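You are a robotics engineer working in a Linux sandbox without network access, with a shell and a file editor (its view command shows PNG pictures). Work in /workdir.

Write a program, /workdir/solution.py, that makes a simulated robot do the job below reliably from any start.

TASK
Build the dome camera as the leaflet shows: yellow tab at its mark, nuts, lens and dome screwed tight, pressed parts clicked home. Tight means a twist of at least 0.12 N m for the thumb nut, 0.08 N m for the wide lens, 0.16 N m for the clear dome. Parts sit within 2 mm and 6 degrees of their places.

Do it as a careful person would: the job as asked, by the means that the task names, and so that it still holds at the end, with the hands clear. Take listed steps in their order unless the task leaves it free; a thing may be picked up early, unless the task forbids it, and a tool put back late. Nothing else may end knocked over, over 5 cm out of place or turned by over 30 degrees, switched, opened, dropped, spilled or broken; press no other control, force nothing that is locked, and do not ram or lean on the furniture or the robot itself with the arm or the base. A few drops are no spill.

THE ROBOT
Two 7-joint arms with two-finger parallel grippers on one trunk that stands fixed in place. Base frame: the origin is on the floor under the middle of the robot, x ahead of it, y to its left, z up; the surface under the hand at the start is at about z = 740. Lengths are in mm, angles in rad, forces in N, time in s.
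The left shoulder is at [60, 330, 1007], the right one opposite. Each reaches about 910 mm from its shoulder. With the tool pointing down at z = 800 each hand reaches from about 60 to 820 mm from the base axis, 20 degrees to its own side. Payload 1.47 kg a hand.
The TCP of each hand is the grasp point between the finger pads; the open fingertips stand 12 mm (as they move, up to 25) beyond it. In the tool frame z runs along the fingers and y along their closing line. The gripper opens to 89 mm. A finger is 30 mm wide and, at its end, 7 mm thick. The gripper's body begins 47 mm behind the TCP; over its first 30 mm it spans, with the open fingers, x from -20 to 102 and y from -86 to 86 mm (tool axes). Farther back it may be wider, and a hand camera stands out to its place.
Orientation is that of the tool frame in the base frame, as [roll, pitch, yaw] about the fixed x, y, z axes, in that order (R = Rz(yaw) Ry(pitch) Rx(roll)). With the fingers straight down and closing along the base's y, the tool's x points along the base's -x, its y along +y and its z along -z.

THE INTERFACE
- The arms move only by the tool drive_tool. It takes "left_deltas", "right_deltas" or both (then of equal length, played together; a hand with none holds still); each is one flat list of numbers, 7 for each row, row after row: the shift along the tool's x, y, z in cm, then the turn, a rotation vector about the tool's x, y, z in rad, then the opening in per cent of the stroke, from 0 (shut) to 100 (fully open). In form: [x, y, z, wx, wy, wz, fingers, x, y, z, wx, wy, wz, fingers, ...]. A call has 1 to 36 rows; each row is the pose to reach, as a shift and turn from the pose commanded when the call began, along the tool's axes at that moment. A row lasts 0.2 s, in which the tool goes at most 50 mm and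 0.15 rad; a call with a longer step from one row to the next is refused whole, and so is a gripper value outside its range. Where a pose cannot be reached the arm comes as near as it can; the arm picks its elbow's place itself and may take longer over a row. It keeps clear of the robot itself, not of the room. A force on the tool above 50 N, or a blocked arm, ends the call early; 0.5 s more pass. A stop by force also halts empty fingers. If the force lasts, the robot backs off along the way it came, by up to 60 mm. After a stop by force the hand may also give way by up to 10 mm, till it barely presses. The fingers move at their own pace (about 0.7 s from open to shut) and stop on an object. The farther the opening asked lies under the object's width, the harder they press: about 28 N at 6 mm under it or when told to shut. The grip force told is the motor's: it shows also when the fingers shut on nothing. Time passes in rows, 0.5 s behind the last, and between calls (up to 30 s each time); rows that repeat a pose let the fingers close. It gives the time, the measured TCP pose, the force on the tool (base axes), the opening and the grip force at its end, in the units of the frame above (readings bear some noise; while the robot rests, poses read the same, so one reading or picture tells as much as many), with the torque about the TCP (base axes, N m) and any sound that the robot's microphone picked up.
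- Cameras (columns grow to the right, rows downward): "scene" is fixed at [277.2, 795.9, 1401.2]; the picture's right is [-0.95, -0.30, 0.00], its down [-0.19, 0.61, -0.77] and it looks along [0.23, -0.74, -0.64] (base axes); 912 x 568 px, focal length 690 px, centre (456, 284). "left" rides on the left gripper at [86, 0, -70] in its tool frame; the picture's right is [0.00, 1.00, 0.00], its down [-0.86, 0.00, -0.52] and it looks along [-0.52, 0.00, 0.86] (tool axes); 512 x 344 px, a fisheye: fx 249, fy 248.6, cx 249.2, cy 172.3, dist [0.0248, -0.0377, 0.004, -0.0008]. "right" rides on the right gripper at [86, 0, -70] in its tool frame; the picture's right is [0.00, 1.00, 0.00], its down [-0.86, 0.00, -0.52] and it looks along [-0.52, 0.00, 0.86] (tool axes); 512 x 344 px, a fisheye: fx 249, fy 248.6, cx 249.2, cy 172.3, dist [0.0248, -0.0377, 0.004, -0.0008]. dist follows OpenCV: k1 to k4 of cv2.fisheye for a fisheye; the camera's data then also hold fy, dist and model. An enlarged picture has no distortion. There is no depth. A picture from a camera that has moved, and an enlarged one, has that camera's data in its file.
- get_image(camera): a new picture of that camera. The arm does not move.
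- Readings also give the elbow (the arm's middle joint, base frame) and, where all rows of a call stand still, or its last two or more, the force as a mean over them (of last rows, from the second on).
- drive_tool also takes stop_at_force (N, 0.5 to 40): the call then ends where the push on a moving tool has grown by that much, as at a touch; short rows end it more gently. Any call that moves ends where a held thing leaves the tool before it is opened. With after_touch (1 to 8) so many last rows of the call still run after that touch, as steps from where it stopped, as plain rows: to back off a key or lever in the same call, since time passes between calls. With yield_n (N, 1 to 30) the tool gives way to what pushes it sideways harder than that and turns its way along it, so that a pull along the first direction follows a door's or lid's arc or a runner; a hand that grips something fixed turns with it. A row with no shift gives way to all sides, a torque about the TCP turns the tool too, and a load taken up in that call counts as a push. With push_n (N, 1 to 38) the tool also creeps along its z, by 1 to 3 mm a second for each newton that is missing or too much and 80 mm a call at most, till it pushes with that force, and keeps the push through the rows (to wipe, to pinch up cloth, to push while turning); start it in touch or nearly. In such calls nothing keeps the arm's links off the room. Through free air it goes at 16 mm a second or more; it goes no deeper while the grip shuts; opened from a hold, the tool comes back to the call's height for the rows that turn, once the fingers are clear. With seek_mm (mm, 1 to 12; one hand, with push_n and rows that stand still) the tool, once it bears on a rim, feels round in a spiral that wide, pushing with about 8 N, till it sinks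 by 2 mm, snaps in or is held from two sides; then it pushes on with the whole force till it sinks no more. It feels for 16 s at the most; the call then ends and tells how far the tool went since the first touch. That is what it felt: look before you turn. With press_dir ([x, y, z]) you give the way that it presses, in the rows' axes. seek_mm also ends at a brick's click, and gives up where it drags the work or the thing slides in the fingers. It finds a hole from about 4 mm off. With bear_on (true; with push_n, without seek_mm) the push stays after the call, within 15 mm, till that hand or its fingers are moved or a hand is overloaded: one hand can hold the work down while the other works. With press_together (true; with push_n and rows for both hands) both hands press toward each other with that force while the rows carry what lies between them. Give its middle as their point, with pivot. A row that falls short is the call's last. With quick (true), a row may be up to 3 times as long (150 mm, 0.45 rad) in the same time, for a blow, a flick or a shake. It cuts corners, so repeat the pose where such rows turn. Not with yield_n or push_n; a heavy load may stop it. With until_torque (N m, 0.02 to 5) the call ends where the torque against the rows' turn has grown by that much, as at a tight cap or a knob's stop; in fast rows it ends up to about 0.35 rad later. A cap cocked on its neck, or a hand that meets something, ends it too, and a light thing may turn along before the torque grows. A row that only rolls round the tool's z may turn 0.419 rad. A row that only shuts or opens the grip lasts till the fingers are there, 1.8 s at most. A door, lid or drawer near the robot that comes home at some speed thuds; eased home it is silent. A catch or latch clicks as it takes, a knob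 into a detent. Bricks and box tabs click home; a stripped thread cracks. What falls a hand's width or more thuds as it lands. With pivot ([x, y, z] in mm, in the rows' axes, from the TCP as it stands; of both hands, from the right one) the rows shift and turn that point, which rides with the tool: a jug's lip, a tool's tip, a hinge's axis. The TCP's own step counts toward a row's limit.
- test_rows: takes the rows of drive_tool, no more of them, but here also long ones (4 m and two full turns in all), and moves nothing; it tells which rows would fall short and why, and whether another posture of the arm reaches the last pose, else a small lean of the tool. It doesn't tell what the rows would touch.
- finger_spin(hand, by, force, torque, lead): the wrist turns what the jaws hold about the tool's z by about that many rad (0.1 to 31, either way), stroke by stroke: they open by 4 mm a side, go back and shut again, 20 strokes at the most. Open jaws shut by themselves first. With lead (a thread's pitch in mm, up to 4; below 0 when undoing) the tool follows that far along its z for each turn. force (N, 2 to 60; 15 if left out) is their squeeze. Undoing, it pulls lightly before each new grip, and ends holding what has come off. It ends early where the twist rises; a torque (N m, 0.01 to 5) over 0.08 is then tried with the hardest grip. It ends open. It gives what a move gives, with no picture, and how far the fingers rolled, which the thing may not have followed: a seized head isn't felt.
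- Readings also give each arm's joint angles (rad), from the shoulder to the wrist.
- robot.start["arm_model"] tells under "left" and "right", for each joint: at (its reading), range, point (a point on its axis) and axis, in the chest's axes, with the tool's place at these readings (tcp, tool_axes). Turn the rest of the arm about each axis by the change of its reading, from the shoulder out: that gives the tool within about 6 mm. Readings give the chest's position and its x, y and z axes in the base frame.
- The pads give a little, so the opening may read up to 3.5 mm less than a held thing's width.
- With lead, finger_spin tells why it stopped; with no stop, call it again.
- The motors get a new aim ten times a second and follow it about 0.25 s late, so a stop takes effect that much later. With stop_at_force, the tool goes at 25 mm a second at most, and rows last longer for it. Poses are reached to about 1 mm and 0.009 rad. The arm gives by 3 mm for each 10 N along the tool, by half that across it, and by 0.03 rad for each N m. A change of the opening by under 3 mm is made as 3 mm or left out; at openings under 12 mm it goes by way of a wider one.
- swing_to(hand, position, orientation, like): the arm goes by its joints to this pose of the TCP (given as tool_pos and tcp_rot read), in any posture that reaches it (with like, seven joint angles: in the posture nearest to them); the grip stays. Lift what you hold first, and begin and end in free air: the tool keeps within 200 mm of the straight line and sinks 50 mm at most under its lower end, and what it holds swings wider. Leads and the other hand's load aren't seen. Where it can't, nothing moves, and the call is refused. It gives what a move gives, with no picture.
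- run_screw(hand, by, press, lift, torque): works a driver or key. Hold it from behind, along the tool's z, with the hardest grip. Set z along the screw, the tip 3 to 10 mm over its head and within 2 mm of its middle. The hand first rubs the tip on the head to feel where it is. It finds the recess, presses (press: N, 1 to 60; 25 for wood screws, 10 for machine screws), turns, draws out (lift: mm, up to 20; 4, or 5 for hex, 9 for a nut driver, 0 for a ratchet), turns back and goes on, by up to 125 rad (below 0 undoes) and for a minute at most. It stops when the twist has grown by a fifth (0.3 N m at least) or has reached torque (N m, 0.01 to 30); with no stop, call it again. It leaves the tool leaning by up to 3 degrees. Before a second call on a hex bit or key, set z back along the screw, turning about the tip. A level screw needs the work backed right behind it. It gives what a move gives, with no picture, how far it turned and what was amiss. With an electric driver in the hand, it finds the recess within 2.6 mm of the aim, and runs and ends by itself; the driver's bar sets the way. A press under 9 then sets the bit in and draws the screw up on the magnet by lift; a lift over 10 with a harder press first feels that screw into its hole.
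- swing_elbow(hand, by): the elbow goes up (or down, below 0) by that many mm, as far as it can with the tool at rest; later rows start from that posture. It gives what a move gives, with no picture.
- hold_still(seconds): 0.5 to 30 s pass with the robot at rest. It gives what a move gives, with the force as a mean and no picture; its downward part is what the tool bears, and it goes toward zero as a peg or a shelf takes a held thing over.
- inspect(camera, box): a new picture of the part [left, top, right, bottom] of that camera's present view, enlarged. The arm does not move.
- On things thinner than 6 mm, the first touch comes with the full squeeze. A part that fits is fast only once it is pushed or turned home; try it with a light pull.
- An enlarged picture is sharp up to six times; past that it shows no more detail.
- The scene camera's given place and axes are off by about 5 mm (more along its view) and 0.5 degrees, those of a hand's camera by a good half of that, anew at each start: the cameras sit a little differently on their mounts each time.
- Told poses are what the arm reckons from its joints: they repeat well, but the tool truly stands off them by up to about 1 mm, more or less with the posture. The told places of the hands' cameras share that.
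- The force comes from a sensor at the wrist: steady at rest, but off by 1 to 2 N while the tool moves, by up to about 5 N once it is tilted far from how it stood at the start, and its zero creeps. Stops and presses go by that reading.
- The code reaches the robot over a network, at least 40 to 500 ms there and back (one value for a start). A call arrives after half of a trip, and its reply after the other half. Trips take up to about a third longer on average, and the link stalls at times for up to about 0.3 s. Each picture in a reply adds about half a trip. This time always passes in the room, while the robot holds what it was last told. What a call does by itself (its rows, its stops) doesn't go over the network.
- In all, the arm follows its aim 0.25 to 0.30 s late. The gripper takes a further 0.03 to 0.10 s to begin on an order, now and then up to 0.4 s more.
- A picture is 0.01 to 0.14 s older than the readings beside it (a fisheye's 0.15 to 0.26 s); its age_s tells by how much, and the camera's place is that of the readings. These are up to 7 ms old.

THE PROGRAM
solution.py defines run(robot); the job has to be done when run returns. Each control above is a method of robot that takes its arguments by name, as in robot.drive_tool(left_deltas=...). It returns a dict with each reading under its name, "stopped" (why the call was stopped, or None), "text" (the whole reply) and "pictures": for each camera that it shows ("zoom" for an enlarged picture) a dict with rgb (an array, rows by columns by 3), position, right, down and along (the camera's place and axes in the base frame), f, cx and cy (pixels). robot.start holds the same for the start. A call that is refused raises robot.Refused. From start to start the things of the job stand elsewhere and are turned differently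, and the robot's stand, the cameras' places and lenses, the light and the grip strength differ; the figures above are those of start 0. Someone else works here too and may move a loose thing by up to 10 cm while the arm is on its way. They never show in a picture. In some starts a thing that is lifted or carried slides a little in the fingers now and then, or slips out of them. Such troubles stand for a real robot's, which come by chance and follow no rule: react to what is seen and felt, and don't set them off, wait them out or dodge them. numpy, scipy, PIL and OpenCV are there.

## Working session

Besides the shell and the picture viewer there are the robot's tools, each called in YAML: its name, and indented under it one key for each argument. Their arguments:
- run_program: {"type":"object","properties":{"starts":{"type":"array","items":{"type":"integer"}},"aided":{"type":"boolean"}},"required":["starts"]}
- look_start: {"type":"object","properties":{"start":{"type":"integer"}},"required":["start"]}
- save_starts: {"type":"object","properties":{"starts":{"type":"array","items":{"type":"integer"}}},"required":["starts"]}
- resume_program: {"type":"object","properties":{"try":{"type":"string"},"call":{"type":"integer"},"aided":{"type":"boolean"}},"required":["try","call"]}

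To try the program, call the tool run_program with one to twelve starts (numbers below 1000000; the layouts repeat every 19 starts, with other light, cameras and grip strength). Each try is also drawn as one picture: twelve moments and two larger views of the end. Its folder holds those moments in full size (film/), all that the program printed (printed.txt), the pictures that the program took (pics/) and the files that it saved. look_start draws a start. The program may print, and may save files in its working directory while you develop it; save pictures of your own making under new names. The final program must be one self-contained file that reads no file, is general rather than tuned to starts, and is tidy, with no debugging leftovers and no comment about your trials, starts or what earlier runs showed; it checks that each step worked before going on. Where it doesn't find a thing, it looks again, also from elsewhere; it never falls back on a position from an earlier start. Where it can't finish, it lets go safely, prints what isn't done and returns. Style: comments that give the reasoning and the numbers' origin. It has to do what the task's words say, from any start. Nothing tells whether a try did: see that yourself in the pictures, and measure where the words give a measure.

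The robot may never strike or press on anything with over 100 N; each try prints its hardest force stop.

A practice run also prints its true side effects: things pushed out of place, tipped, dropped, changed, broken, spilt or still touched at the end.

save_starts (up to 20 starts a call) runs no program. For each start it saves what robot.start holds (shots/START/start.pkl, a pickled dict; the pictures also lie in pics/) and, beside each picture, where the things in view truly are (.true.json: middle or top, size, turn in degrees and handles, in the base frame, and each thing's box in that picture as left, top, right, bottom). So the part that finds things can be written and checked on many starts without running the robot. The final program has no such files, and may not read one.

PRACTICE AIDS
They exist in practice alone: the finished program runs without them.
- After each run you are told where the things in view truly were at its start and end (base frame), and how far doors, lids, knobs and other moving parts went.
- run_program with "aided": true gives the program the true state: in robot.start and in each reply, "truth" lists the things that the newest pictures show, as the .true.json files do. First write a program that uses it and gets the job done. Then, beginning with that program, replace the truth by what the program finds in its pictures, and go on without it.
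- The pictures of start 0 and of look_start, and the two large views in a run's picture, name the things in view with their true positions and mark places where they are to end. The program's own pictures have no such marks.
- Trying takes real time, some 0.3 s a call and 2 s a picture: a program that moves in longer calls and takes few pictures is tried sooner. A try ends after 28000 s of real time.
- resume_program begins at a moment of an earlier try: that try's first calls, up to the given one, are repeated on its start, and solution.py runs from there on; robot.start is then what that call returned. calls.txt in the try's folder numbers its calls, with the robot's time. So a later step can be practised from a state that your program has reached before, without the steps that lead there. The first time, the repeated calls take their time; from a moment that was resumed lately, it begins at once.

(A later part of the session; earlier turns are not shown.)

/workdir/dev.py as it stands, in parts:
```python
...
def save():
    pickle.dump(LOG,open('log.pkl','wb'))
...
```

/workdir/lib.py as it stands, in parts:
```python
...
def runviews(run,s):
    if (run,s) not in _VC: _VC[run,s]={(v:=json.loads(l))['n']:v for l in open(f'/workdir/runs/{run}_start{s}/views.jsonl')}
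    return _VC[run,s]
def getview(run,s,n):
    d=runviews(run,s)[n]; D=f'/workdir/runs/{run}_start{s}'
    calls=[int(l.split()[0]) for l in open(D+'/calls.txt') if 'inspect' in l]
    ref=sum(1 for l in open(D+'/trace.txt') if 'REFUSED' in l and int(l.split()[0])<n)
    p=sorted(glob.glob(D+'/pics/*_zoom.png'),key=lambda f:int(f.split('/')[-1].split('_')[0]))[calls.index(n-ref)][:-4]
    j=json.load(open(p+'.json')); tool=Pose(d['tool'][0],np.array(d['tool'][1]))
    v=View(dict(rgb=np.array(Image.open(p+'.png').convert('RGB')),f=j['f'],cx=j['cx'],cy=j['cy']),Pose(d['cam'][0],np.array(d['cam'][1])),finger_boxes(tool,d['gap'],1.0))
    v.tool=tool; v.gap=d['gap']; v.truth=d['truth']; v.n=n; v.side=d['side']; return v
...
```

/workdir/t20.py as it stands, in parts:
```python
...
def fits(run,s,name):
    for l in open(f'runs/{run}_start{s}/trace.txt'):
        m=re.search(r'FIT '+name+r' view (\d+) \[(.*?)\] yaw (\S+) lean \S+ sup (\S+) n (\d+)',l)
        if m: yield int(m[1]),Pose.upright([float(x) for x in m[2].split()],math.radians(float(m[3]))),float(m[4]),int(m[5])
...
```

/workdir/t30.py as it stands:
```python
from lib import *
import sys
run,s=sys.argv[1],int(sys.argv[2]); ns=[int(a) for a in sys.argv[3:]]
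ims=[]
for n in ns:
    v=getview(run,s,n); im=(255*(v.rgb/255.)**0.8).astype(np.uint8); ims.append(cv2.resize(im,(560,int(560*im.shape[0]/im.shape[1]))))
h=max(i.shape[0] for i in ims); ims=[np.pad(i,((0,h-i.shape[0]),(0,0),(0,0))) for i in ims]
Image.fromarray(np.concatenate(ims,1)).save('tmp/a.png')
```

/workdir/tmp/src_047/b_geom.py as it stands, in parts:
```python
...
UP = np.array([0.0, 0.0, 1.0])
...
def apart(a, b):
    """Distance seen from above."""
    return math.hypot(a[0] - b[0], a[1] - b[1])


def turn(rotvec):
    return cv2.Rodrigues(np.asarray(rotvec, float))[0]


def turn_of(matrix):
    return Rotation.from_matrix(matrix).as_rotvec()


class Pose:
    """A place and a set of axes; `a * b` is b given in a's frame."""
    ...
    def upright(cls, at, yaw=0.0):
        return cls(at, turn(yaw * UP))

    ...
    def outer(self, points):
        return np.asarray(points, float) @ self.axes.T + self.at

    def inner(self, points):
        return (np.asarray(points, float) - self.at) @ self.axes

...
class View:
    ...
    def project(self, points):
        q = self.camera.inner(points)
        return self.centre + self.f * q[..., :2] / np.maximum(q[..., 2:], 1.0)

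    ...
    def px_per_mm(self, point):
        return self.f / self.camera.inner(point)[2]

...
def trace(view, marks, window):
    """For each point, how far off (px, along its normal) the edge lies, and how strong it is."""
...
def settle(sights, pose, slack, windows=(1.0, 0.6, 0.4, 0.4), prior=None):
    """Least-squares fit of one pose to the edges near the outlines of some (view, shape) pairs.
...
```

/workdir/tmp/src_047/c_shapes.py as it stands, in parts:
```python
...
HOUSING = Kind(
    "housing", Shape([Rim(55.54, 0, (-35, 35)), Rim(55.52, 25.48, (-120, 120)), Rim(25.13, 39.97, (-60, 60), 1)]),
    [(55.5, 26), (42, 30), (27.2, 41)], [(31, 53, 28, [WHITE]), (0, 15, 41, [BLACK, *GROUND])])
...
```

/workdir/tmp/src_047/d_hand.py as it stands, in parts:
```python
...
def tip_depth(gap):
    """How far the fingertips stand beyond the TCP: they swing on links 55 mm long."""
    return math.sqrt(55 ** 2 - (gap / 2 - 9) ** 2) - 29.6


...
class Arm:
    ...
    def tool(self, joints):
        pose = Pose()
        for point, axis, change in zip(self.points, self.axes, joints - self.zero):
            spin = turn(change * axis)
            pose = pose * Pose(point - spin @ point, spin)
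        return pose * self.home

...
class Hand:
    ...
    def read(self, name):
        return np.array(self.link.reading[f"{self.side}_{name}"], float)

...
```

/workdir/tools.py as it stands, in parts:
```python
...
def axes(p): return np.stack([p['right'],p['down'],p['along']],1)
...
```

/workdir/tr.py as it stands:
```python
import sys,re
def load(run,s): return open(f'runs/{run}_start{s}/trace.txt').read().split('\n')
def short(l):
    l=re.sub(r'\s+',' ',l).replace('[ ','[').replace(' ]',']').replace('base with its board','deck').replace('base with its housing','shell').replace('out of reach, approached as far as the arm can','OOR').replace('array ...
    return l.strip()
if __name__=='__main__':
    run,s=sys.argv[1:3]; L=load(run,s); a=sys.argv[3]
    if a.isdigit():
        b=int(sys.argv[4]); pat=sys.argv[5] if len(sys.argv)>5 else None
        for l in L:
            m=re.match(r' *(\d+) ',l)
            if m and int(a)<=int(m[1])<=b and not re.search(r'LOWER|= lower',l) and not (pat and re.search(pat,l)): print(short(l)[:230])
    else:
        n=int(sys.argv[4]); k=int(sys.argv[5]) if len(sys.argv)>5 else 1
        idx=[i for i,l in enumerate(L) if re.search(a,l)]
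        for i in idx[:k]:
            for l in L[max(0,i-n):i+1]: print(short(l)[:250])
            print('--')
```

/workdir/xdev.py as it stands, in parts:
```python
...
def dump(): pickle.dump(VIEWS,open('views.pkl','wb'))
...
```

```bash
cd /workdir && python3 tr.py 047 84 1010 1095 | cut -c1-200 | head -120
```

```text
1010 1920.2 . R 13 [673.1 -238.6 826.9] y1.83 l0.00 w1.52 s0.06 g62.3/0 [0.6 0.1 -0.8]
1011 1920.2 FIT housing view 1011 [673.33 -239.49 748.17] yaw 105.0 lean 0.001 sup 0.99 n 136 moved [0.18 -1.36 -0.42] 0.0
1011 1920.2 GRASP Plan(0.0 right housing[673. -238. 749.] y1.83 held[0. 0. 56.82] lean0.00 -> ([577.46, 44.41, 744.98]), 2.35)) [673.33 -239.49 748.17] y105.0
1011 1920.2 CLOSE_ON right [673.33 -239.49 804.99] y-75.0 54.300
1012 1921.5 . R 2 [673.3 -239.2 826.9] y1.84 l0.01 w1.50 s0.05 g62.3/0 [0.5 0.1 -0.5]
1013 1923.3 . R 6 [674. -239.7 804.4] y1.83 l0.00 w1.52 s0.06 g62.3/0 [0.6 0. -0.6] stop_=4
1014 1924.5 . R 3 [673.1 -238.8 805.7] y1.83 l0.00 w1.52 s0.06 g62.3/0 [0.6 0. -0.9]
1015 1925.8 . R 3 [673.4 -239.8 804.5] y1.84 l0.00 w1.51 s0.06 g62.3/0 [0.6 0. -0.8]
1016 1927.3 . R 1 [673.6 -239.7 804.8] y1.84 l0.00 w1.51 s0.06 g53.3/28 [0.7 0.3 -0.9]
1017 1932.6 . R 23 [542. 79.2 875.9] y2.35 l0.00 w1.62 s0.12 g53.3/28 [0.8 -0.2 -1.5]
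1018 1932.6 FIT housing view 1018 [542.28 79.02 819.04] yaw 134.4 lean 0.016 sup 0.40 n 137 moved [0.5 -0.59 -0.23] 0.0
1019 1932.6 FIT deck view 1019 [577.73 44.9 740.02] yaw 119.8 lean 0.000 sup 0.57 n 380 moved [0.27 0.49 0.04] 0.4
1019 1932.6 INSERT right housing@[0 0 4] [577.51 45.21 801.87] y-45.2
1020 1935.5 . R 4 [577.5 45.1 875.4] y2.35 l0.00 w1.53 s0.11 g53.3/28 [0.6 0. -1.5]
1021 1939.4 . R 15 [577.8 45.6 809.5] y2.35 l0.00 w1.54 s0.12 g53.3/28 [1.2 -0.8 -0.7] stop_=4
1022 1940.6 . R 3 [577.6 45.2 809.3] y2.35 l0.00 w1.54 s0.12 g53.3/28 [1.1 -0.2 -0.3]
1023 1942.6 . R 10 [578.1 45. 805.5] y2.35 l0.01 w1.53 s0.12 g53.3/28 [1. -0.4 -0.1] stop_=4 STOP row 7: force
1024 1944.2 . R 7 [578.1 45.4 805.6] y2.35 l0.00 w1.54 s0.12 g53.3/28 [0.8 -0.4 -0.3] stop_=6 STOP row 5: force
1025 1945.3 . R 2 [577. 44.8 808.5] y2.35 l0.00 w1.54 s0.12 g53.3/28 [1.3 -0.2 -1.6]
1026 1946.5 . R 3 [578.2 45.6 810.1] y2.35 l0.00 w1.54 s0.12 g53.3/28 [0.2 -0.8 0.4]
1027 1947.7 . R 3 [578.2 45.1 809.] y2.35 l0.01 w1.53 s0.12 g53.3/28 [-1.2 0. 1.1]
1028 1949.0 . R 10 [578. 44.5 805.7] y2.35 l0.00 w1.54 s0.12 g53.3/28 [0.1 0.5 -1.] stop_=4 STOP row 3: force
1029 1950.3 . R 7 [578.2 44.9 805.7] y2.35 l0.00 w1.54 s0.12 g53.3/28 [0. 0. -0.7] stop_=6 STOP row 3: force
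1030 1951.3 . R 2 [578.9 44.9 808.3] y2.35 l0.00 w1.53 s0.12 g53.3/28 [-0.7 -0.5 -1.6]
1031 1952.6 . R 3 [578. 46. 809.4] y2.35 l0.01 w1.54 s0.13 g53.3/28 [0.5 0. -1.3]
1032 1954.7 . R 10 [578. 45.5 805.6] y2.35 l0.01 w1.54 s0.12 g53.3/28 [0.6 -0.2 0.] stop_=4 STOP row 7: force
1033 1956.4 . R 7 [578. 45.7 805.6] y2.35 l0.00 w1.54 s0.12 g53.3/27 [0.8 -0.9 0.1] stop_=6 STOP row 5: force
1034 1957.4 . R 2 [577.9 45.7 808.9] y2.36 l0.01 w1.52 s0.12 g53.3/28 [1. -0.5 -1.6]
1035 1958.6 . R 3 [577. 45.4 809.2] y2.35 l0.00 w1.54 s0.12 g53.3/28 [1.4 0. -0.7]
1036 1959.9 . R 3 [577. 45.9 809.] y2.35 l0.00 w1.54 s0.12 g53.3/28 [1. -0.6 0.2]
1037 1961.8 . R 10 [577.6 45.6 805.6] y2.35 l0.00 w1.54 s0.12 g53.3/28 [1.1 -0.6 -0.4] stop_=4 STOP row 7: force
1038 1963.3 . R 7 [577.7 45.8 805.6] y2.35 l0.00 w1.53 s0.12 g53.3/27 [1.2 -0.7 -0.7] stop_=6 STOP row 5: force
1039 1964.3 . R 2 [577.4 46. 808.4] y2.35 l0.00 w1.53 s0.12 g53.3/27 [0.7 -0.2 -1.6]
1040 1965.6 . R 3 [576.8 45.5 809.8] y2.36 l0.01 w1.53 s0.12 g53.3/28 [1.2 0.2 -0.6]
1041 1967.7 . R 11 [577.1 45.7 805.8] y2.35 l0.00 w1.54 s0.12 g53.3/27 [1.1 -0.2 -0.1] stop_=4 STOP row 7: force
1042 1969.3 . R 7 [577. 45.5 805.5] y2.35 l0.00 w1.54 s0.12 g53.3/28 [1.5 0. -0.4] stop_=6 STOP row 5: force
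1043 1970.3 . R 2 [575.8 45.1 808.7] y2.35 l0.00 w1.54 s0.12 g53.3/27 [0.4 -0.2 -1.5]
1044 1971.6 . R 3 [577.4 44.6 809.5] y2.36 l0.01 w1.52 s0.11 g53.3/28 [0.2 -0.3 -0.2]
1045 1973.0 . R 10 [576.6 44.8 805.8] y2.35 l0.01 w1.53 s0.12 g53.3/28 [-1.7 -1.2 -0.1] stop_=4 STOP row 4: force
1046 1974.7 . R 7 [576.8 44.8 805.7] y2.35 l0.00 w1.54 s0.12 g53.3/27 [-0.5 0.5 -1.2] stop_=6 STOP row 5: force
1047 1975.7 . R 2 [577.2 43.8 808.3] y2.35 l0.00 w1.53 s0.12 g53.3/28 [0.3 0.5 -1.8]
1048 1977.0 . R 3 [577.9 44.6 809.3] y2.36 l0.00 w1.52 s0.12 g53.3/28 [0.4 -0.3 -1.2]
1049 1978.5 . R 10 [577.9 44.3 808.1] y2.36 l0.01 w1.52 s0.11 g53.3/27 [-0.1 -0.5 -1.5] stop_=4 STOP row 5: force
1050 1980.4 . R 9 [577.7 45.1 805.5] y2.35 l0.00 w1.53 s0.12 g53.3/27 [0.3 -0.8 -0.9] stop_=6 STOP row 7: force
1051 1981.5 . R 2 [577.9 45.2 808.7] y2.35 l0.00 w1.53 s0.11 g53.3/28 [0.5 -0.4 -1.7]
1052 1982.7 . R 3 [578.8 45.4 809.6] y2.35 l0.00 w1.53 s0.11 g53.3/28 [0.3 -0.6 -0.8]
1053 1984.2 . R 10 [578.2 45.2 807.5] y2.35 l0.00 w1.53 s0.11 g53.3/28 [0.6 -0.3 -1.5] stop_=4 STOP row 4: force
1054 1986.4 . R 9 [579. 45.5 805.9] y2.36 l0.00 w1.52 s0.11 g53.3/27 [0.2 -0.6 -0.2] stop_=6 STOP row 8: force
1055 1987.4 . R 2 [578.9 45.4 808.6] y2.36 l0.00 w1.52 s0.11 g53.3/28 [0.6 -0.3 -1.6]
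1056 1988.6 . R 3 [578.6 46.4 809.4] y2.35 l0.00 w1.53 s0.11 g53.3/27 [0.4 -0.6 -1.5]
1057 1990.1 . R 10 [578.7 45.8 806.1] y2.35 l0.00 w1.53 s0.11 g53.3/28 [0.3 -0.3 -1.1] stop_=4 STOP row 4: force
1058 1991.7 . R 8 [578.8 45.8 806.] y2.35 l0.00 w1.53 s0.11 g53.3/28 [0.3 -0.4 -0.5] stop_=6 STOP row 5: force
1059 1992.8 . R 2 [578.7 46. 808.5] y2.35 l0.00 w1.53 s0.11 g53.3/28 [0.6 0. -1.8]
1060 1994.0 . R 3 [577.7 46.7 809.4] y2.35 l0.00 w1.53 s0.11 g53.3/28 [1.1 -0.2 -1.2]
1061 1995.5 . R 10 [577.9 46.1 806.2] y2.36 l0.01 w1.52 s0.11 g53.3/28 [1. -0.3 -0.5] stop_=4 STOP row 5: force
1062 1997.3 . R 8 [578.1 46.2 806.] y2.35 l0.00 w1.53 s0.11 g53.3/28 [0.4 -0.4 -0.3] stop_=6 STOP row 6: force
1063 1998.3 . R 2 [578. 46.1 808.9] y2.35 l0.00 w1.53 s0.11 g53.3/28 [0.7 -0.2 -1.6]
1064 1999.5 . R 3 [576. 46.4 809.2] y2.35 l0.01 w1.53 s0.11 g53.3/28 [1. 0.2 -0.8]
1065 2000.8 . R 3 [576.6 46.6 809.1] y2.36 l0.00 w1.52 s0.11 g53.3/28 [1.5 0.4 -0.2]
1066 2002.0 . R 3 [577.2 45.4 808.1] y2.35 l0.01 w1.53 s0.11 g53.3/28 [1.2 0.4 -1.8]
1067 2003.8 . R 9 [577.1 45.6 806.1] y2.35 l0.00 w1.52 s0.11 g53.3/28 [1. -0.4 -0.1] stop_=4 STOP row 6: force
1068 2005.5 . R 8 [577. 45.7 806.1] y2.35 l0.00 w1.53 s0.11 g53.3/28 [1.4 -0.6 -0.2] stop_=6 STOP row 6: force
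1069 2006.5 . R 2 [576.5 46.8 808.7] y2.35 l0.00 w1.53 s0.11 g53.3/28 [0.5 0. -1.4]
1070 2007.8 . R 3 [576. 45. 809.3] y2.35 l0.00 w1.52 s0.11 g53.3/28 [0.7 0.8 -0.9]
1071 2009.3 . R 10 [576.5 44.8 805.9] y2.35 l0.00 w1.53 s0.11 g53.3/28 [0.7 0.3 -0.9] stop_=4 STOP row 5: force
1072 2011.2 . R 7 [576.8 45.1 805.6] y2.35 l0.00 w1.53 s0.11 g53.3/28 [0.3 0. -0.4] stop_=6 STOP row 6: force
1073 2012.2 . R 2 [575.6 44.6 808.5] y2.35 l0.00 w1.53 s0.11 g53.3/28 [0.7 -0.2 -1.5]
1074 2013.4 . R 3 [576.9 44.4 809.3] y2.36 l0.00 w1.52 s0.11 g53.3/28 [0.1 0. -1.]
1075 2014.7 . R 3 [576.8 44.3 808.8] y2.35 l0.00 w1.52 s0.11 g53.3/28 [0.1 0.3 -0.9]
1076 2016.5 . R 10 [576.7 44.4 805.7] y2.35 l0.00 w1.52 s0.11 g53.3/28 [0.2 0. -0.4] stop_=4 STOP row 6: force
1077 2018.4 . R 7 [576.6 44.7 805.7] y2.36 l0.00 w1.52 s0.11 g53.3/27 [0.3 -0.5 -0.2] stop_=6 STOP row 6: force
1078 2019.4 . R 2 [576.5 44.4 808.6] y2.36 l0.00 w1.52 s0.11 g53.3/28 [0.6 0. -1.3]
1079 2020.7 . R 3 [577.6 44. 809.5] y2.36 l0.00 w1.52 s0.11 g53.3/28 [0.2 0. -1.4]
1080 2022.2 . R 10 [577. 43.9 805.7] y2.35 l0.00 w1.52 s0.10 g53.3/28 [-0.2 0.4 -0.4] stop_=4 STOP row 5: force
1081 2023.7 . R 7 [576.6 43.9 805.4] y2.36 l0.01 w1.52 s0.11 g53.3/28 [-0.3 0. -0.2] stop_=6 STOP row 4: force
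1082 2024.7 . R 2 [577.3 44.4 808.5] y2.35 l0.00 w1.53 s0.11 g53.3/28 [0.5 -0.2 -1.8]
1083 2026.0 . R 3 [578.8 44.1 809.6] y2.36 l0.00 w1.52 s0.11 g53.3/28 [0.4 -0.1 -1.1]
1084 2027.2 . R 3 [578.7 44.1 808.9] y2.36 l0.00 w1.51 s0.11 g53.3/28 [0. -0.1 -0.8]
1085 2028.5 . R 10 [578.2 44.1 807.8] y2.36 l0.01 w1.51 s0.10 g53.3/27 [-0.1 -0.1 -1.] stop_=4 STOP row 4: force
1086 2030.0 . R 9 [578.1 43.9 805.8] y2.35 l0.01 w1.52 s0.11 g53.3/28 [-0.1 0. -0.4] stop_=6 STOP row 4: force
1087 2031.0 . R 2 [578. 44. 808.7] y2.35 l0.00 w1.52 s0.11 g53.3/28 [0.5 -0.2 -1.6]
1087 2031.0 = insert False
1088 2032.7 . R 11 [578.1 43.5 872.7] y2.35 l0.01 w1.51 s0.09 g42.8/1 [0.6 -0.1 -1.1] STOP row 5: the held thing left the tool
1088 2032.7 TROUBLE do the right hand was stopped on its way: stopped in row 5 (right hand): the held thing left the tool; the commanded pose is now the measured one
1088 2032.7 WITHDRAW
1089 2033.9 . R 1 [578.3 43.5 872.9] y2.35 l0.01 w1.51 s0.09 g51.1/0 [0.6 -0.2 -1.]
1090 2035.5 . R 5 [578. 43. 917.2] y2.35 l0.01 w1.50 s0.08 g51.1/0 [0.2 -0.1 -1.]
1091 2039.2 . R 15 [380. -379.2 979.8] y2.17 l0.01 w0.87 s0.06 g51.1/0 [0.5 0. -1.1]
1091 2039.2 SURVEY housing
1092 2044.1 . L 19 [335.7 119.3 959.8] y0.29 l0.00 w-2.21 s-0.01 g88.3/0 [0.6 -0.1 0.5]
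1093 2046.1 . L 7 [336.4 120.4 960.2] y-0.00 l0.00 w-2.48 s0.01 g88.3/0 [0.4 -0.4 -0.3]
1095 2048.2 . L 6 [486.7 121.2 959.5] y0.17 l0.00 w-2.52 s-0.01 g88.3/0 [0.5 -0.5 0.]
```

```bash
cd /workdir && cat lib.py | head -60; grep -h "FIT housing" runs/047_start8[0-9]/trace.txt | grep -v "moved.*true" | sed 's/  */ /g' | cut -c1-150 | head -40; python3 t30.py 047 84 1011 1018 1019
```

```text
import glob, pickle, json
for _f in sorted(glob.glob('/workdir/src/[a-y]*.py')): exec(compile(open(_f).read(),_f,'exec'))
import tools as T
from tools import show, grid
from PIL import Image
def asview(p): return View(p,Pose(p['position'],T.axes(p)))
def draw(view,items,s=1.0,gamma=0.65):
    im=cv2.resize((255*(view.rgb/255.)**gamma).astype(np.uint8),None,fx=s,fy=s,interpolation=cv2.INTER_CUBIC)
    cols=[(255,255,0),(0,255,255),(255,0,255),(0,255,0),(255,128,0),(255,255,255)]
    for it in items:
        m=outline(view,*it)
        for u,g in zip((m.pixels+0.5)*s-0.5,m.groups):
            cv2.circle(im,(int(u[0]*16),int(u[1]*16)),12,cols[g%6],-1,cv2.LINE_AA,4)
    return im
def resid(view,shape,pose,w=0.8):
    m=outline(view,shape,pose); sc=view.px_per_mm(pose.at)
    o,s=trace(view,m,w*sc)
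    return ' '.join('%5.2f/%.2f'%(np.median(o[k])/sc,1.48*np.median(abs(o[k]-np.median(o[k])))/sc) if (k:=(m.groups==g)&(s>1.5)).sum()>3 else '     -    ' for g in range(len(shape.edges)))
def loadviews(run):
    out=[]
    for d in pickle.load(open(glob.glob('/workdir/runs/%s*/views.pkl'%run)[0],'rb')):
        tool=Pose(*d['tool'])
        v=View(dict(rgb=d['rgb'],f=d['f'],cx=d['c'][0],cy=d['c'][1]),Pose(*d['cam']),finger_boxes(tool,d['gap'],1.0)); v.tool=tool; v.gap=d['gap']; v.clock=d['clock']; v.tag=d.get('tag'); v.side=d['side']; out.append(v)
    return out
def aspic(v):
    A=v.camera.axes; return dict(rgb=v.rgb,f=v.f,cx=v.centre[0],cy=v.centre[1],position=v.camera.at,right=A[:,0],down=A[:,1],along=A[:,2])
np.set_printoptions(precision=2, suppress=True, linewidth=170)
def survey_data():
    out={}
    for d in sorted(glob.glob('/workdir/runs/033_*')):
        out[int(d.split('start')[1])]=(loadviews(d.split('/')[-1]),pickle.load(open(d+'/truth.pkl','rb')))
    return out
_VC={}
def runviews(run,s):
    if (run,s) not in _VC: _VC[run,s]={(v:=json.loads(l))['n']:v for l in open(f'/workdir/runs/{run}_start{s}/views.jsonl')}
    return _VC[run,s]
def getview(run,s,n):
    d=runviews(run,s)[n]; D=f'/workdir/runs/{run}_start{s}'
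    calls=[int(l.split()[0]) for l in open(D+'/calls.txt') if 'inspect' in l]
    ref=sum(1 for l in open(D+'/trace.txt') if 'REFUSED' in l and int(l.split()[0])<n)
    p=sorted(glob.glob(D+'/pics/*_zoom.png'),key=lambda f:int(f.split('/')[-1].split('_')[0]))[calls.index(n-ref)][:-4]
    j=json.load(open(p+'.json')); tool=Pose(d['tool'][0],np.array(d['tool'][1]))
    v=View(dict(rgb=np.array(Image.open(p+'.png').convert('RGB')),f=j['f'],cx=j['cx'],cy=j['cy']),Pose(d['cam'][0],np.array(d['cam'][1])),finger_boxes(tool,d['gap'],1.0))
    v.tool=tool; v.gap=d['gap']; v.truth=d['truth']; v.n=n; v.side=d['side']; return v
def truepose(v,name,near=None):
    c=[t for t in v.truth if t['name']==name and 'centre' in t]
    if not c: return None
    t=min(c,key=lambda t:apart(t['centre'],near)) if near is not None else c[0]
    return Pose.upright((*t['centre'][:2],t['foot_top_z'][0]),math.radians(t['yaw']))
1305 2887.7 FIT housing view 1305 [ 591.55 -382.94 747.47] yaw -105.0 lean 0.001 sup 0.99 n 134 moved [ 0.28 1.2 -0.88] -0.0 
1310 2898.7 FIT housing view 1310 [ 601.29 -109.07 819.65] yaw -78.6 lean 0.011 sup 0.97 n 136 moved [ 0.21 -0.03 0.17] -0.0 
1322 2918.7 FIT housing view 1322 [591.35 -60.99 745.38] yaw 86.8 lean 0.005 sup 0.79 n 146 moved [ 0.28 -0.35 0.6 ] -0.0 
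1338 2945.4 FIT housing view 1338 [591.77 -60.54 744.28] yaw 86.8 lean 0.005 sup 0.79 n 146 moved [ 0.47 0.37 -0.98] -0.0 
 921 1783.2 FIT housing view 921 [ 450.97 -394.62 747.35] yaw 180.0 lean 0.001 sup 0.99 n 135 moved [ 0.18 0.34 -1.18] -0.0 
 929 1797.4 FIT housing view 929 [413.45 -66.29 819.22] yaw -137.2 lean 0.003 sup 0.99 n 136 moved [-0.06 -0.06 0.07] -0.0 
 940 1813.8 FIT housing view 940 [448.93 -31.92 745.33] yaw 58.0 lean 0.003 sup 0.82 n 146 moved [-0.47 -0.2 1.19] 0.0 
 955 1835.6 FIT housing view 955 [449.54 -31.71 743.94] yaw 58.0 lean 0.004 sup 0.79 n 146 moved [ 0.48 0.13 -1.21] 0.0 
1097 2228.2 FIT housing view 1097 [ 715.92 -389.34 747.58] yaw 45.0 lean 0.001 sup 0.99 n 135 moved [ 0.85 -0.54 -0.99] 0.0 
1103 2240.8 FIT housing view 1103 [529.27 -24.36 818.96] yaw 78.8 lean 0.007 sup 0.96 n 136 moved [ 0.05 0.19 -0.23] 0.0 
1112 2254.7 FIT housing view 1112 [519.61 -73.71 745.37] yaw 48.4 lean 0.002 sup 0.83 n 146 moved [-0. 0.39 1.36] -0.0 
1127 2277.4 FIT housing view 1127 [519.85 -73.84 743.92] yaw 48.4 lean 0.003 sup 0.81 n 146 moved [ 0.28 -0.09 -1.38] -0.0 
 968 2222.1 FIT housing view 968 [ 601.81 -295.23 747.42] yaw -105.0 lean 0.001 sup 0.98 n 136 moved [ 0.92 0.64 -1.1 ] -0.0 
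 973 2233.7 FIT housing view 973 [531.92 -16.1 818.85] yaw -66.9 lean 0.005 sup 0.97 n 136 moved [ 0.09 0.07 -0.07] 0.0 
 985 2254.8 FIT housing view 985 [512.95 30.22 745.35] yaw 83.5 lean 0.006 sup 0.88 n 146 moved [0.17 0.44 0.35] -0.0 
1005 2290.0 FIT housing view 1005 [513.5 30.13 744.03] yaw 83.5 lean 0.006 sup 0.84 n 146 moved [ 0.45 0.11 -1.53] -0.0 
1011 1920.2 FIT housing view 1011 [ 673.33 -239.49 748.17] yaw 105.0 lean 0.001 sup 0.99 n 136 moved [ 0.18 -1.36 -0.42] 0.0 
1018 1932.6 FIT housing view 1018 [542.28 79.02 819.04] yaw 134.4 lean 0.016 sup 0.40 n 137 moved [ 0.5 -0.59 -0.23] 0.0 
 897 1741.2 FIT housing view 897 [ 560.49 -422.57 747.32] yaw 120.0 lean 0.002 sup 0.98 n 136 moved [-0.04 -0.35 -1.4 ] 0.0 
 902 1751.5 FIT housing view 902 [471.77 -79.58 817.93] yaw 150.9 lean 0.010 sup 0.96 n 138 moved [ 0.44 -0.02 0. ] 0.0 
 914 1769.6 FIT housing view 914 [ 514.71 -104.31 745.37] yaw 0.8 lean 0.004 sup 0.88 n 146 moved [-0.22 0.43 1.56] -0.0 
 929 1792.8 FIT housing view 929 [ 514.66 -104.98 744.19] yaw 0.8 lean 0.004 sup 0.79 n 146 moved [ 0.01 -0.62 -1.03] -0.0 
1117 2296.3 FIT housing view 1117 [ 524. -294.97 747.55] yaw 75.0 lean 0.001 sup 0.99 n 134 moved [ 0.87 0.19 -1.15] -0.0 
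1122 2307.1 FIT housing view 1122 [513.04 110.71 817.1 ] yaw 110.5 lean 0.008 sup 0.96 n 136 moved [-0.1 0.1 -0.15] 0.0 
1134 2325.8 FIT housing view 1134 [531.75 64.09 745.37] yaw 95.3 lean 0.003 sup 0.82 n 146 moved [0.34 0.4 1.16] -0.0 
1148 2346.6 FIT housing view 1148 [531.75 63.82 743.88] yaw 95.3 lean 0.002 sup 0.84 n 146 moved [-0. -0.21 -1.43] -0.0 
 929 2164.8 FIT housing view 929 [ 530.38 -214.88 747.65] yaw 135.0 lean 0.001 sup 0.99 n 135 moved [-0.17 -0.26 -0.74] -0.0 
 935 2178.2 FIT housing view 935 [468.11 105.9 819.34] yaw 159.8 lean 0.006 sup 0.97 n 136 moved [-0.01 -0.11 -0.21] -0.0 
 947 2200.0 FIT housing view 947 [515.75 88.73 745.36] yaw 84.8 lean 0.002 sup 0.82 n 146 moved [0.29 0.21 0.92] 0.0 
 963 2229.9 FIT housing view 963 [515.74 89.23 743.95] yaw 84.8 lean 0.002 sup 0.82 n 146 moved [-0.01 0.52 -1.36] 0.0 
 968 2070.2 FIT housing view 968 [ 669.04 -356.27 747.49] yaw -165.0 lean 0.001 sup 0.99 n 136 moved [ 0.77 -0.09 -0.99] 0.0 
 973 2081.4 FIT housing view 973 [547.6 -16.31 817.16] yaw -125.5 lean 0.006 sup 0.99 n 136 moved [ 0.07 0.14 -0.23] -0.0 
 985 2101.3 FIT housing view 985 [577.52 24.59 745.16] yaw 99.6 lean 0.002 sup 0.84 n 146 moved [0.17 0.25 0.97] -0.0 
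1002 2130.2 FIT housing view 1002 [577.28 24.3 743.9 ] yaw 99.6 lean 0.003 sup 0.84 n 146 moved [-0.25 -0.3 -1.16] -0.0 
1028 1909.5 FIT housing view 1028 [ 558.3 -345.31 748.31] yaw 165.0 lean 0.001 sup 1.00 n 135 moved [ 1.41 0.44 -0.75] -0.0 
1033 1919.1 FIT housing view 1033 [516.27 -51.78 819.22] yaw -159.6 lean 0.006 sup 0.97 n 136 moved [ 0.02 0.15 -0.2 ] 0.0 
1043 1933.8 FIT housing view 1043 [563.55 -34.99 746.1 ] yaw -9.7 lean 0.002 sup 0.85 n 146 moved [ 0.41 -0.07 0.95] -0.0 
1060 1957.1 FIT housing view 1060 [563.2 -34.79 745.21] yaw -9.7 lean 0.001 sup 0.83 n 146 moved [-0.38 0.28 -1.03] -0.0 
```

View /workdir/tmp/a.png

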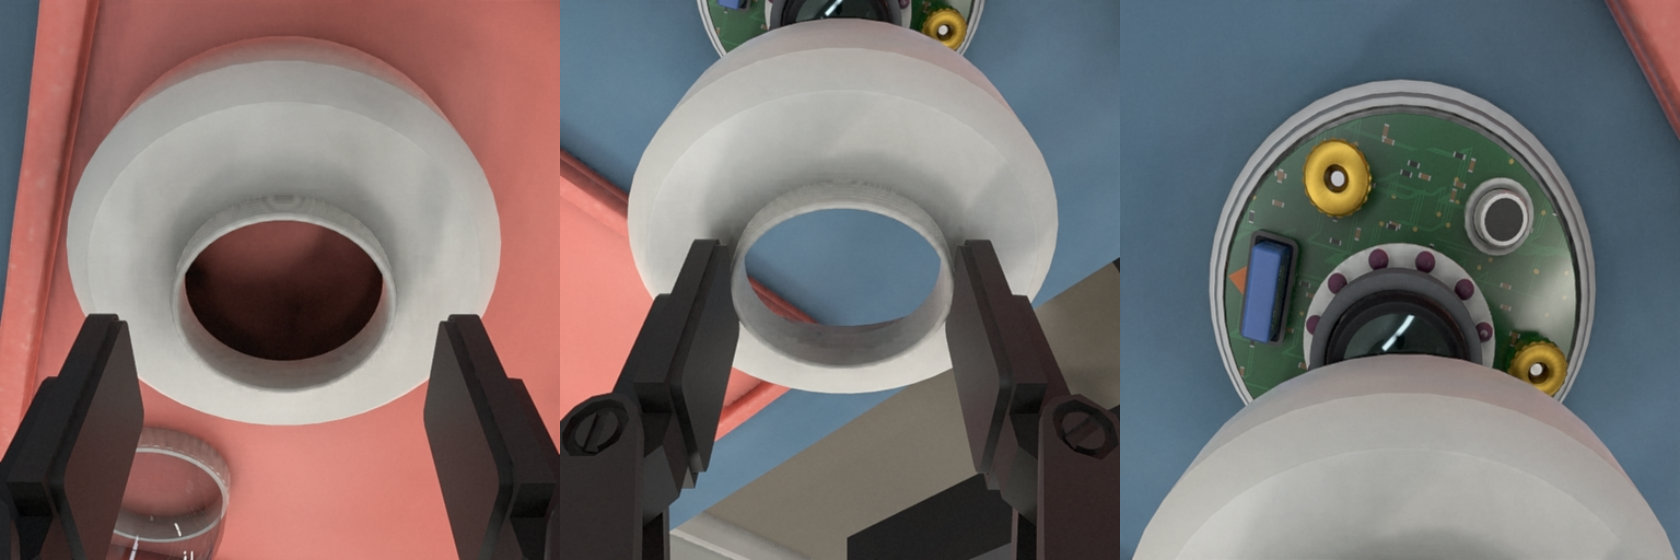

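```bash
cd /workdir && cat > t52.py <<'EOF'
import re,glob,sys,numpy as np,collections,pickle
# find_load fits: the FIT line just before a FIT of the work that precedes INSERT
R=collections.defaultdict(list); F=collections.defaultdict(list); P=collections.defaultdict(list)
pat=re.compile(r'FIT (.*) view (\d+) \[(.*?)\] yaw ([-\d.]+) lean ([\d.]+) sup ([\d.]+) n (\d+) moved \[(.*?)\]')
for d in sorted(glob.glob('runs/04[2-7]_start*/trace.txt')):
    L=open(d).read().split('\n'); run,s=d.split('/')[1].split('_start')
    for i,l in enumerate(L):
        if ' INSERT ' in l:
            m=pat.search(L[i-2])
            if m: R[m[1]].append((float(m[6]),run,int(s),int(m[2]),float(m[5]),np.array(m[8].split(),float),np.array(m[3].split(),float),float(m[4])))
        if '= find_fitted' in l or 'TROUBLE find_fitted' in l:
            m=pat.search(L[i-1])
            if m: F[m[1]].append((float(m[6]),run,int(s),int(m[2]),'=' in l,np.array(m[3].split(),float),float(m[4])))
for k,v in R.items():
    v.sort(key=lambda x:x[0]); print('%-16s'%k,len(v),'med %.2f'%np.median([x[0] for x in v]),' '.join('%.2f(%s/%d/%d)'%x[:4] for x in v[:4]),'maxlean %.3f'%max(x[4] for x in v))
print()
for k,v in F.items():
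    v.sort(key=lambda x:x[0]); print('%-16s'%k,len(v),'med %.2f'%np.median([x[0] for x in v]),' '.join('%.2f%s(%s/%d/%d)'%(x[0],'' if x[4] else '!',*x[1:4]) for x in v[:(14 if "sleeve" in k else 5)]))
pickle.dump((dict(R),dict(F)),open('tmp/fits.pkl','wb'))
EOF
python3 t52.py
cat > t53.py <<'EOF'
from lib import *
v=getview('047',84,1018); p=Pose.upright((542.28,79.02,819.04),math.radians(134.4))
ax=v.tool.axes[:,1]; piv=v.tool.at+tip_depth(53)*v.tool.axes[:,2]+3*UP
out=[]
for a in np.arange(-0.3,0.31,0.05):
    R=turn(a*ax); g=Pose(piv+R@(p.at-piv),R@p.axes)
    f=settle([(v,HOUSING.shape)],g,(2,2,2,0.05,0.05,0.05),(2,1.4,1,0.6,0.4))
    out.append((f.support,a,f.pose))
for s,a,q in sorted(out,key=lambda o:-o[0])[:4]: print('%.2f %.2f'%(s,a),q.at-p.at,turn_of(q.axes@p.axes.T)@v.tool.axes, v.tool.inner(q.outer((0,0,37)))-v.tool.inner(p.outer((0,0,37))))
EOF
python3 t53.py
```

```text
spacer sleeve    116 med 0.95 0.69(046/76/144) 0.73(046/77/69) 0.73(047/87/108) 0.76(044/34/80) maxlean 0.016
board            38 med 0.86 0.53(047/90/463) 0.80(046/77/125) 0.81(046/68/123) 0.81(046/78/318) maxlean 0.034
thumb nut        105 med 0.95 0.91(047/85/289) 0.92(043/58/175) 0.92(043/58/320) 0.92(043/58/451) maxlean 0.014
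radio card       34 med 0.78 0.63(043/60/586) 0.63(046/69/624) 0.65(046/75/599) 0.67(043/63/603) maxlean 0.016
drying capsule   35 med 0.63 0.42(043/66/655) 0.46(047/85/651) 0.47(046/76/668) 0.53(046/74/691) maxlean 0.028
microphone       35 med 1.00 0.97(047/86/908) 0.98(046/68/633) 0.98(046/71/756) 0.98(046/73/868) maxlean 0.023
night module     35 med 0.54 0.42(043/55/681) 0.43(043/65/777) 0.45(046/79/743) 0.46(043/60/686) maxlean 0.035
infrared ring    33 med 0.82 0.59(047/82/941) 0.65(046/78/909) 0.70(046/73/940) 0.70(047/84/873) maxlean 0.032
wide lens        34 med 0.98 0.83(046/77/946) 0.89(043/62/845) 0.91(047/85/787) 0.92(043/58/788) maxlean 0.017
light seal       34 med 0.86 0.57(046/75/858) 0.68(046/78/1020) 0.70(047/82/1061) 0.75(047/83/943) maxlean 0.013
housing          36 med 0.96 0.40(047/84/1018) 0.57(043/60/1634) 0.88(046/78/1051) 0.90(046/68/911) maxlean 0.019
dome liner       33 med 0.69 0.43(046/70/974) 0.49(046/69/935) 0.59(043/66/929) 0.60(047/82/1134) maxlean 0.038
clear dome       32 med 0.92 0.84(043/55/935) 0.86(043/58/1097) 0.86(046/76/997) 0.87(047/86/1186) maxlean 0.017

spacer sleeve    125 med 0.83 0.18!(047/91/271) 0.19!(047/91/744) 0.21!(047/91/232) 0.21!(047/91/468) 0.22!(047/91/379) 0.25!(047/91/558) 0.26!(047/91/650) 0.46(046/76/76) 0.47!(047/90/312) 0.54(047/90/451) 0.78(043/63/123) 0.78(046/79/79) 0.78(047/82/174) 0.78(047/87/101)
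board            38 med 0.76 0.41(047/90/472) 0.65(043/60/141) 0.69(047/87/137) 0.69(047/88/245) 0.70(043/61/161)
thumb nut        220 med 0.89 0.31(046/75/439) 0.35(047/89/701) 0.36(043/67/558) 0.46(047/90/656) 0.46(047/90/863)
radio card       66 med 0.63 0.49(043/64/701) 0.49(046/77/776) 0.51(043/62/673) 0.51(047/82/719) 0.51(047/85/643)
drying capsule   70 med 0.93 0.87(043/56/737) 0.89(043/67/703) 0.90(046/70/711) 0.90(046/79/699) 0.90(047/82/765)
microphone       70 med 0.98 0.48(046/76/709) 0.50(046/76/724) 0.52(043/61/1031) 0.52(046/71/780) 0.53(043/65/754)
night module     81 med 0.75 0.48(047/90/1670) 0.51(047/90/1660) 0.51(047/90/1745) 0.53(047/90/1650) 0.54(047/90/1725)
infrared ring    71 med 0.78 0.48(043/60/814) 0.50(043/60/885) 0.50(043/60/955) 0.52(043/56/904) 0.52(043/60/1030)
wide lens        69 med 0.84 0.41(043/60/1286) 0.45(043/60/1387) 0.72(046/78/954) 0.74(043/55/762) 0.74(043/67/838)
light seal       68 med 0.83 0.32(043/60/1620) 0.37(043/60/1604) 0.54(043/65/977) 0.61(047/83/953) 0.70(046/72/1065)
housing          68 med 0.82 0.47(043/60/1894) 0.49(043/60/1843) 0.51(043/60/1774) 0.77(043/62/1119) 0.78(043/59/899)
dome liner       66 med 0.64 0.37(043/55/914) 0.46(047/81/984) 0.50(043/64/1030) 0.51(047/81/972) 0.51(047/89/1095)
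clear dome       69 med 0.80 0.65(043/66/975) 0.72(047/88/1136) 0.74(046/75/1024) 0.74(047/86/1244) 0.75(046/77/1185)
0.98 -0.10 [-0.43  0.49 -3.2 ] [ 0. -0. -0.] [-0.48 -0.    3.2 ]
0.98 -0.05 [-0.43  0.48 -3.2 ] [ 0. -0. -0.] [-0.49  0.    3.2 ]
0.98 -0.00 [-0.42  0.48 -3.2 ] [ 0. -0. -0.] [-0.49  0.    3.21]
0.98 0.05 [-0.42  0.48 -3.21] [ 0. -0.  0.] [-0.49  0.    3.21]
```

```bash
cd /workdir && grep -n "LEARN" -A1 runs/047_start84/trace.txt | tail -8 | sed 's/  */ /g' | cut -c1-330; ls runs/047_start84/film; python3 - <<'EOF'
from lib import *
V=runviews('047',84); ns=[n for n in V if 1092<n<1172]
c=sorted(ns,key=lambda n:apart(np.array(V[n]['tool'][0])+(30,0,0),(578,44)))[:3]; print(c)
ims=[]
for n in c:
    v=getview('047',84,n); u=v.project(np.array([578,44,770.])).astype(int); r=int(75*v.px_per_mm((578,44,770.)))
    im=np.pad(v.rgb,((r,r),(r,r),(0,0)))[u[1]:u[1]+2*r,u[0]:u[0]+2*r]; ims.append(cv2.resize(im,(500,500),interpolation=cv2.INTER_CUBIC))
Image.fromarray(np.concatenate(ims,1)).save('tmp/a.png')
EOF
```

```text
1952:1425 2700.5 LEARN 24 missing ['base with its board'] work None leaflet [(np.float64(837.0), 0.01)] trays 2
1953-1425 2700.5 liner[ 513. -226.]0.72 dome[ 694. -113.]0.68 housing[593. 44.]0.32
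--
1990:1470 2789.4 LEARN 12 missing ['base with its board'] work None leaflet [(np.float64(837.0), 0.01)] trays 2
1991-1470 2789.4 liner[ 513. -226.]0.69 dome[ 694. -113.]0.68 housing[593. 44.]0.30
--
2021:1511 2870.7 LEARN 24 missing ['base with its board'] work None leaflet [(np.float64(837.0), 0.01)] trays 2
2022-1511 2870.7 liner[ 513. -225.]0.71 dome[ 694. -113.]0.68 housing[588. 50.]0.31
00_0s.png
01_46s.png
02_166s.png
03_256s.png
04_428s.png
05_662s.png
06_1010s.png
07_1247s.png
08_1534s.png
09_1892s.png
10_2594s.png
11_2892s.png
[1138, 1158, 1097]
```

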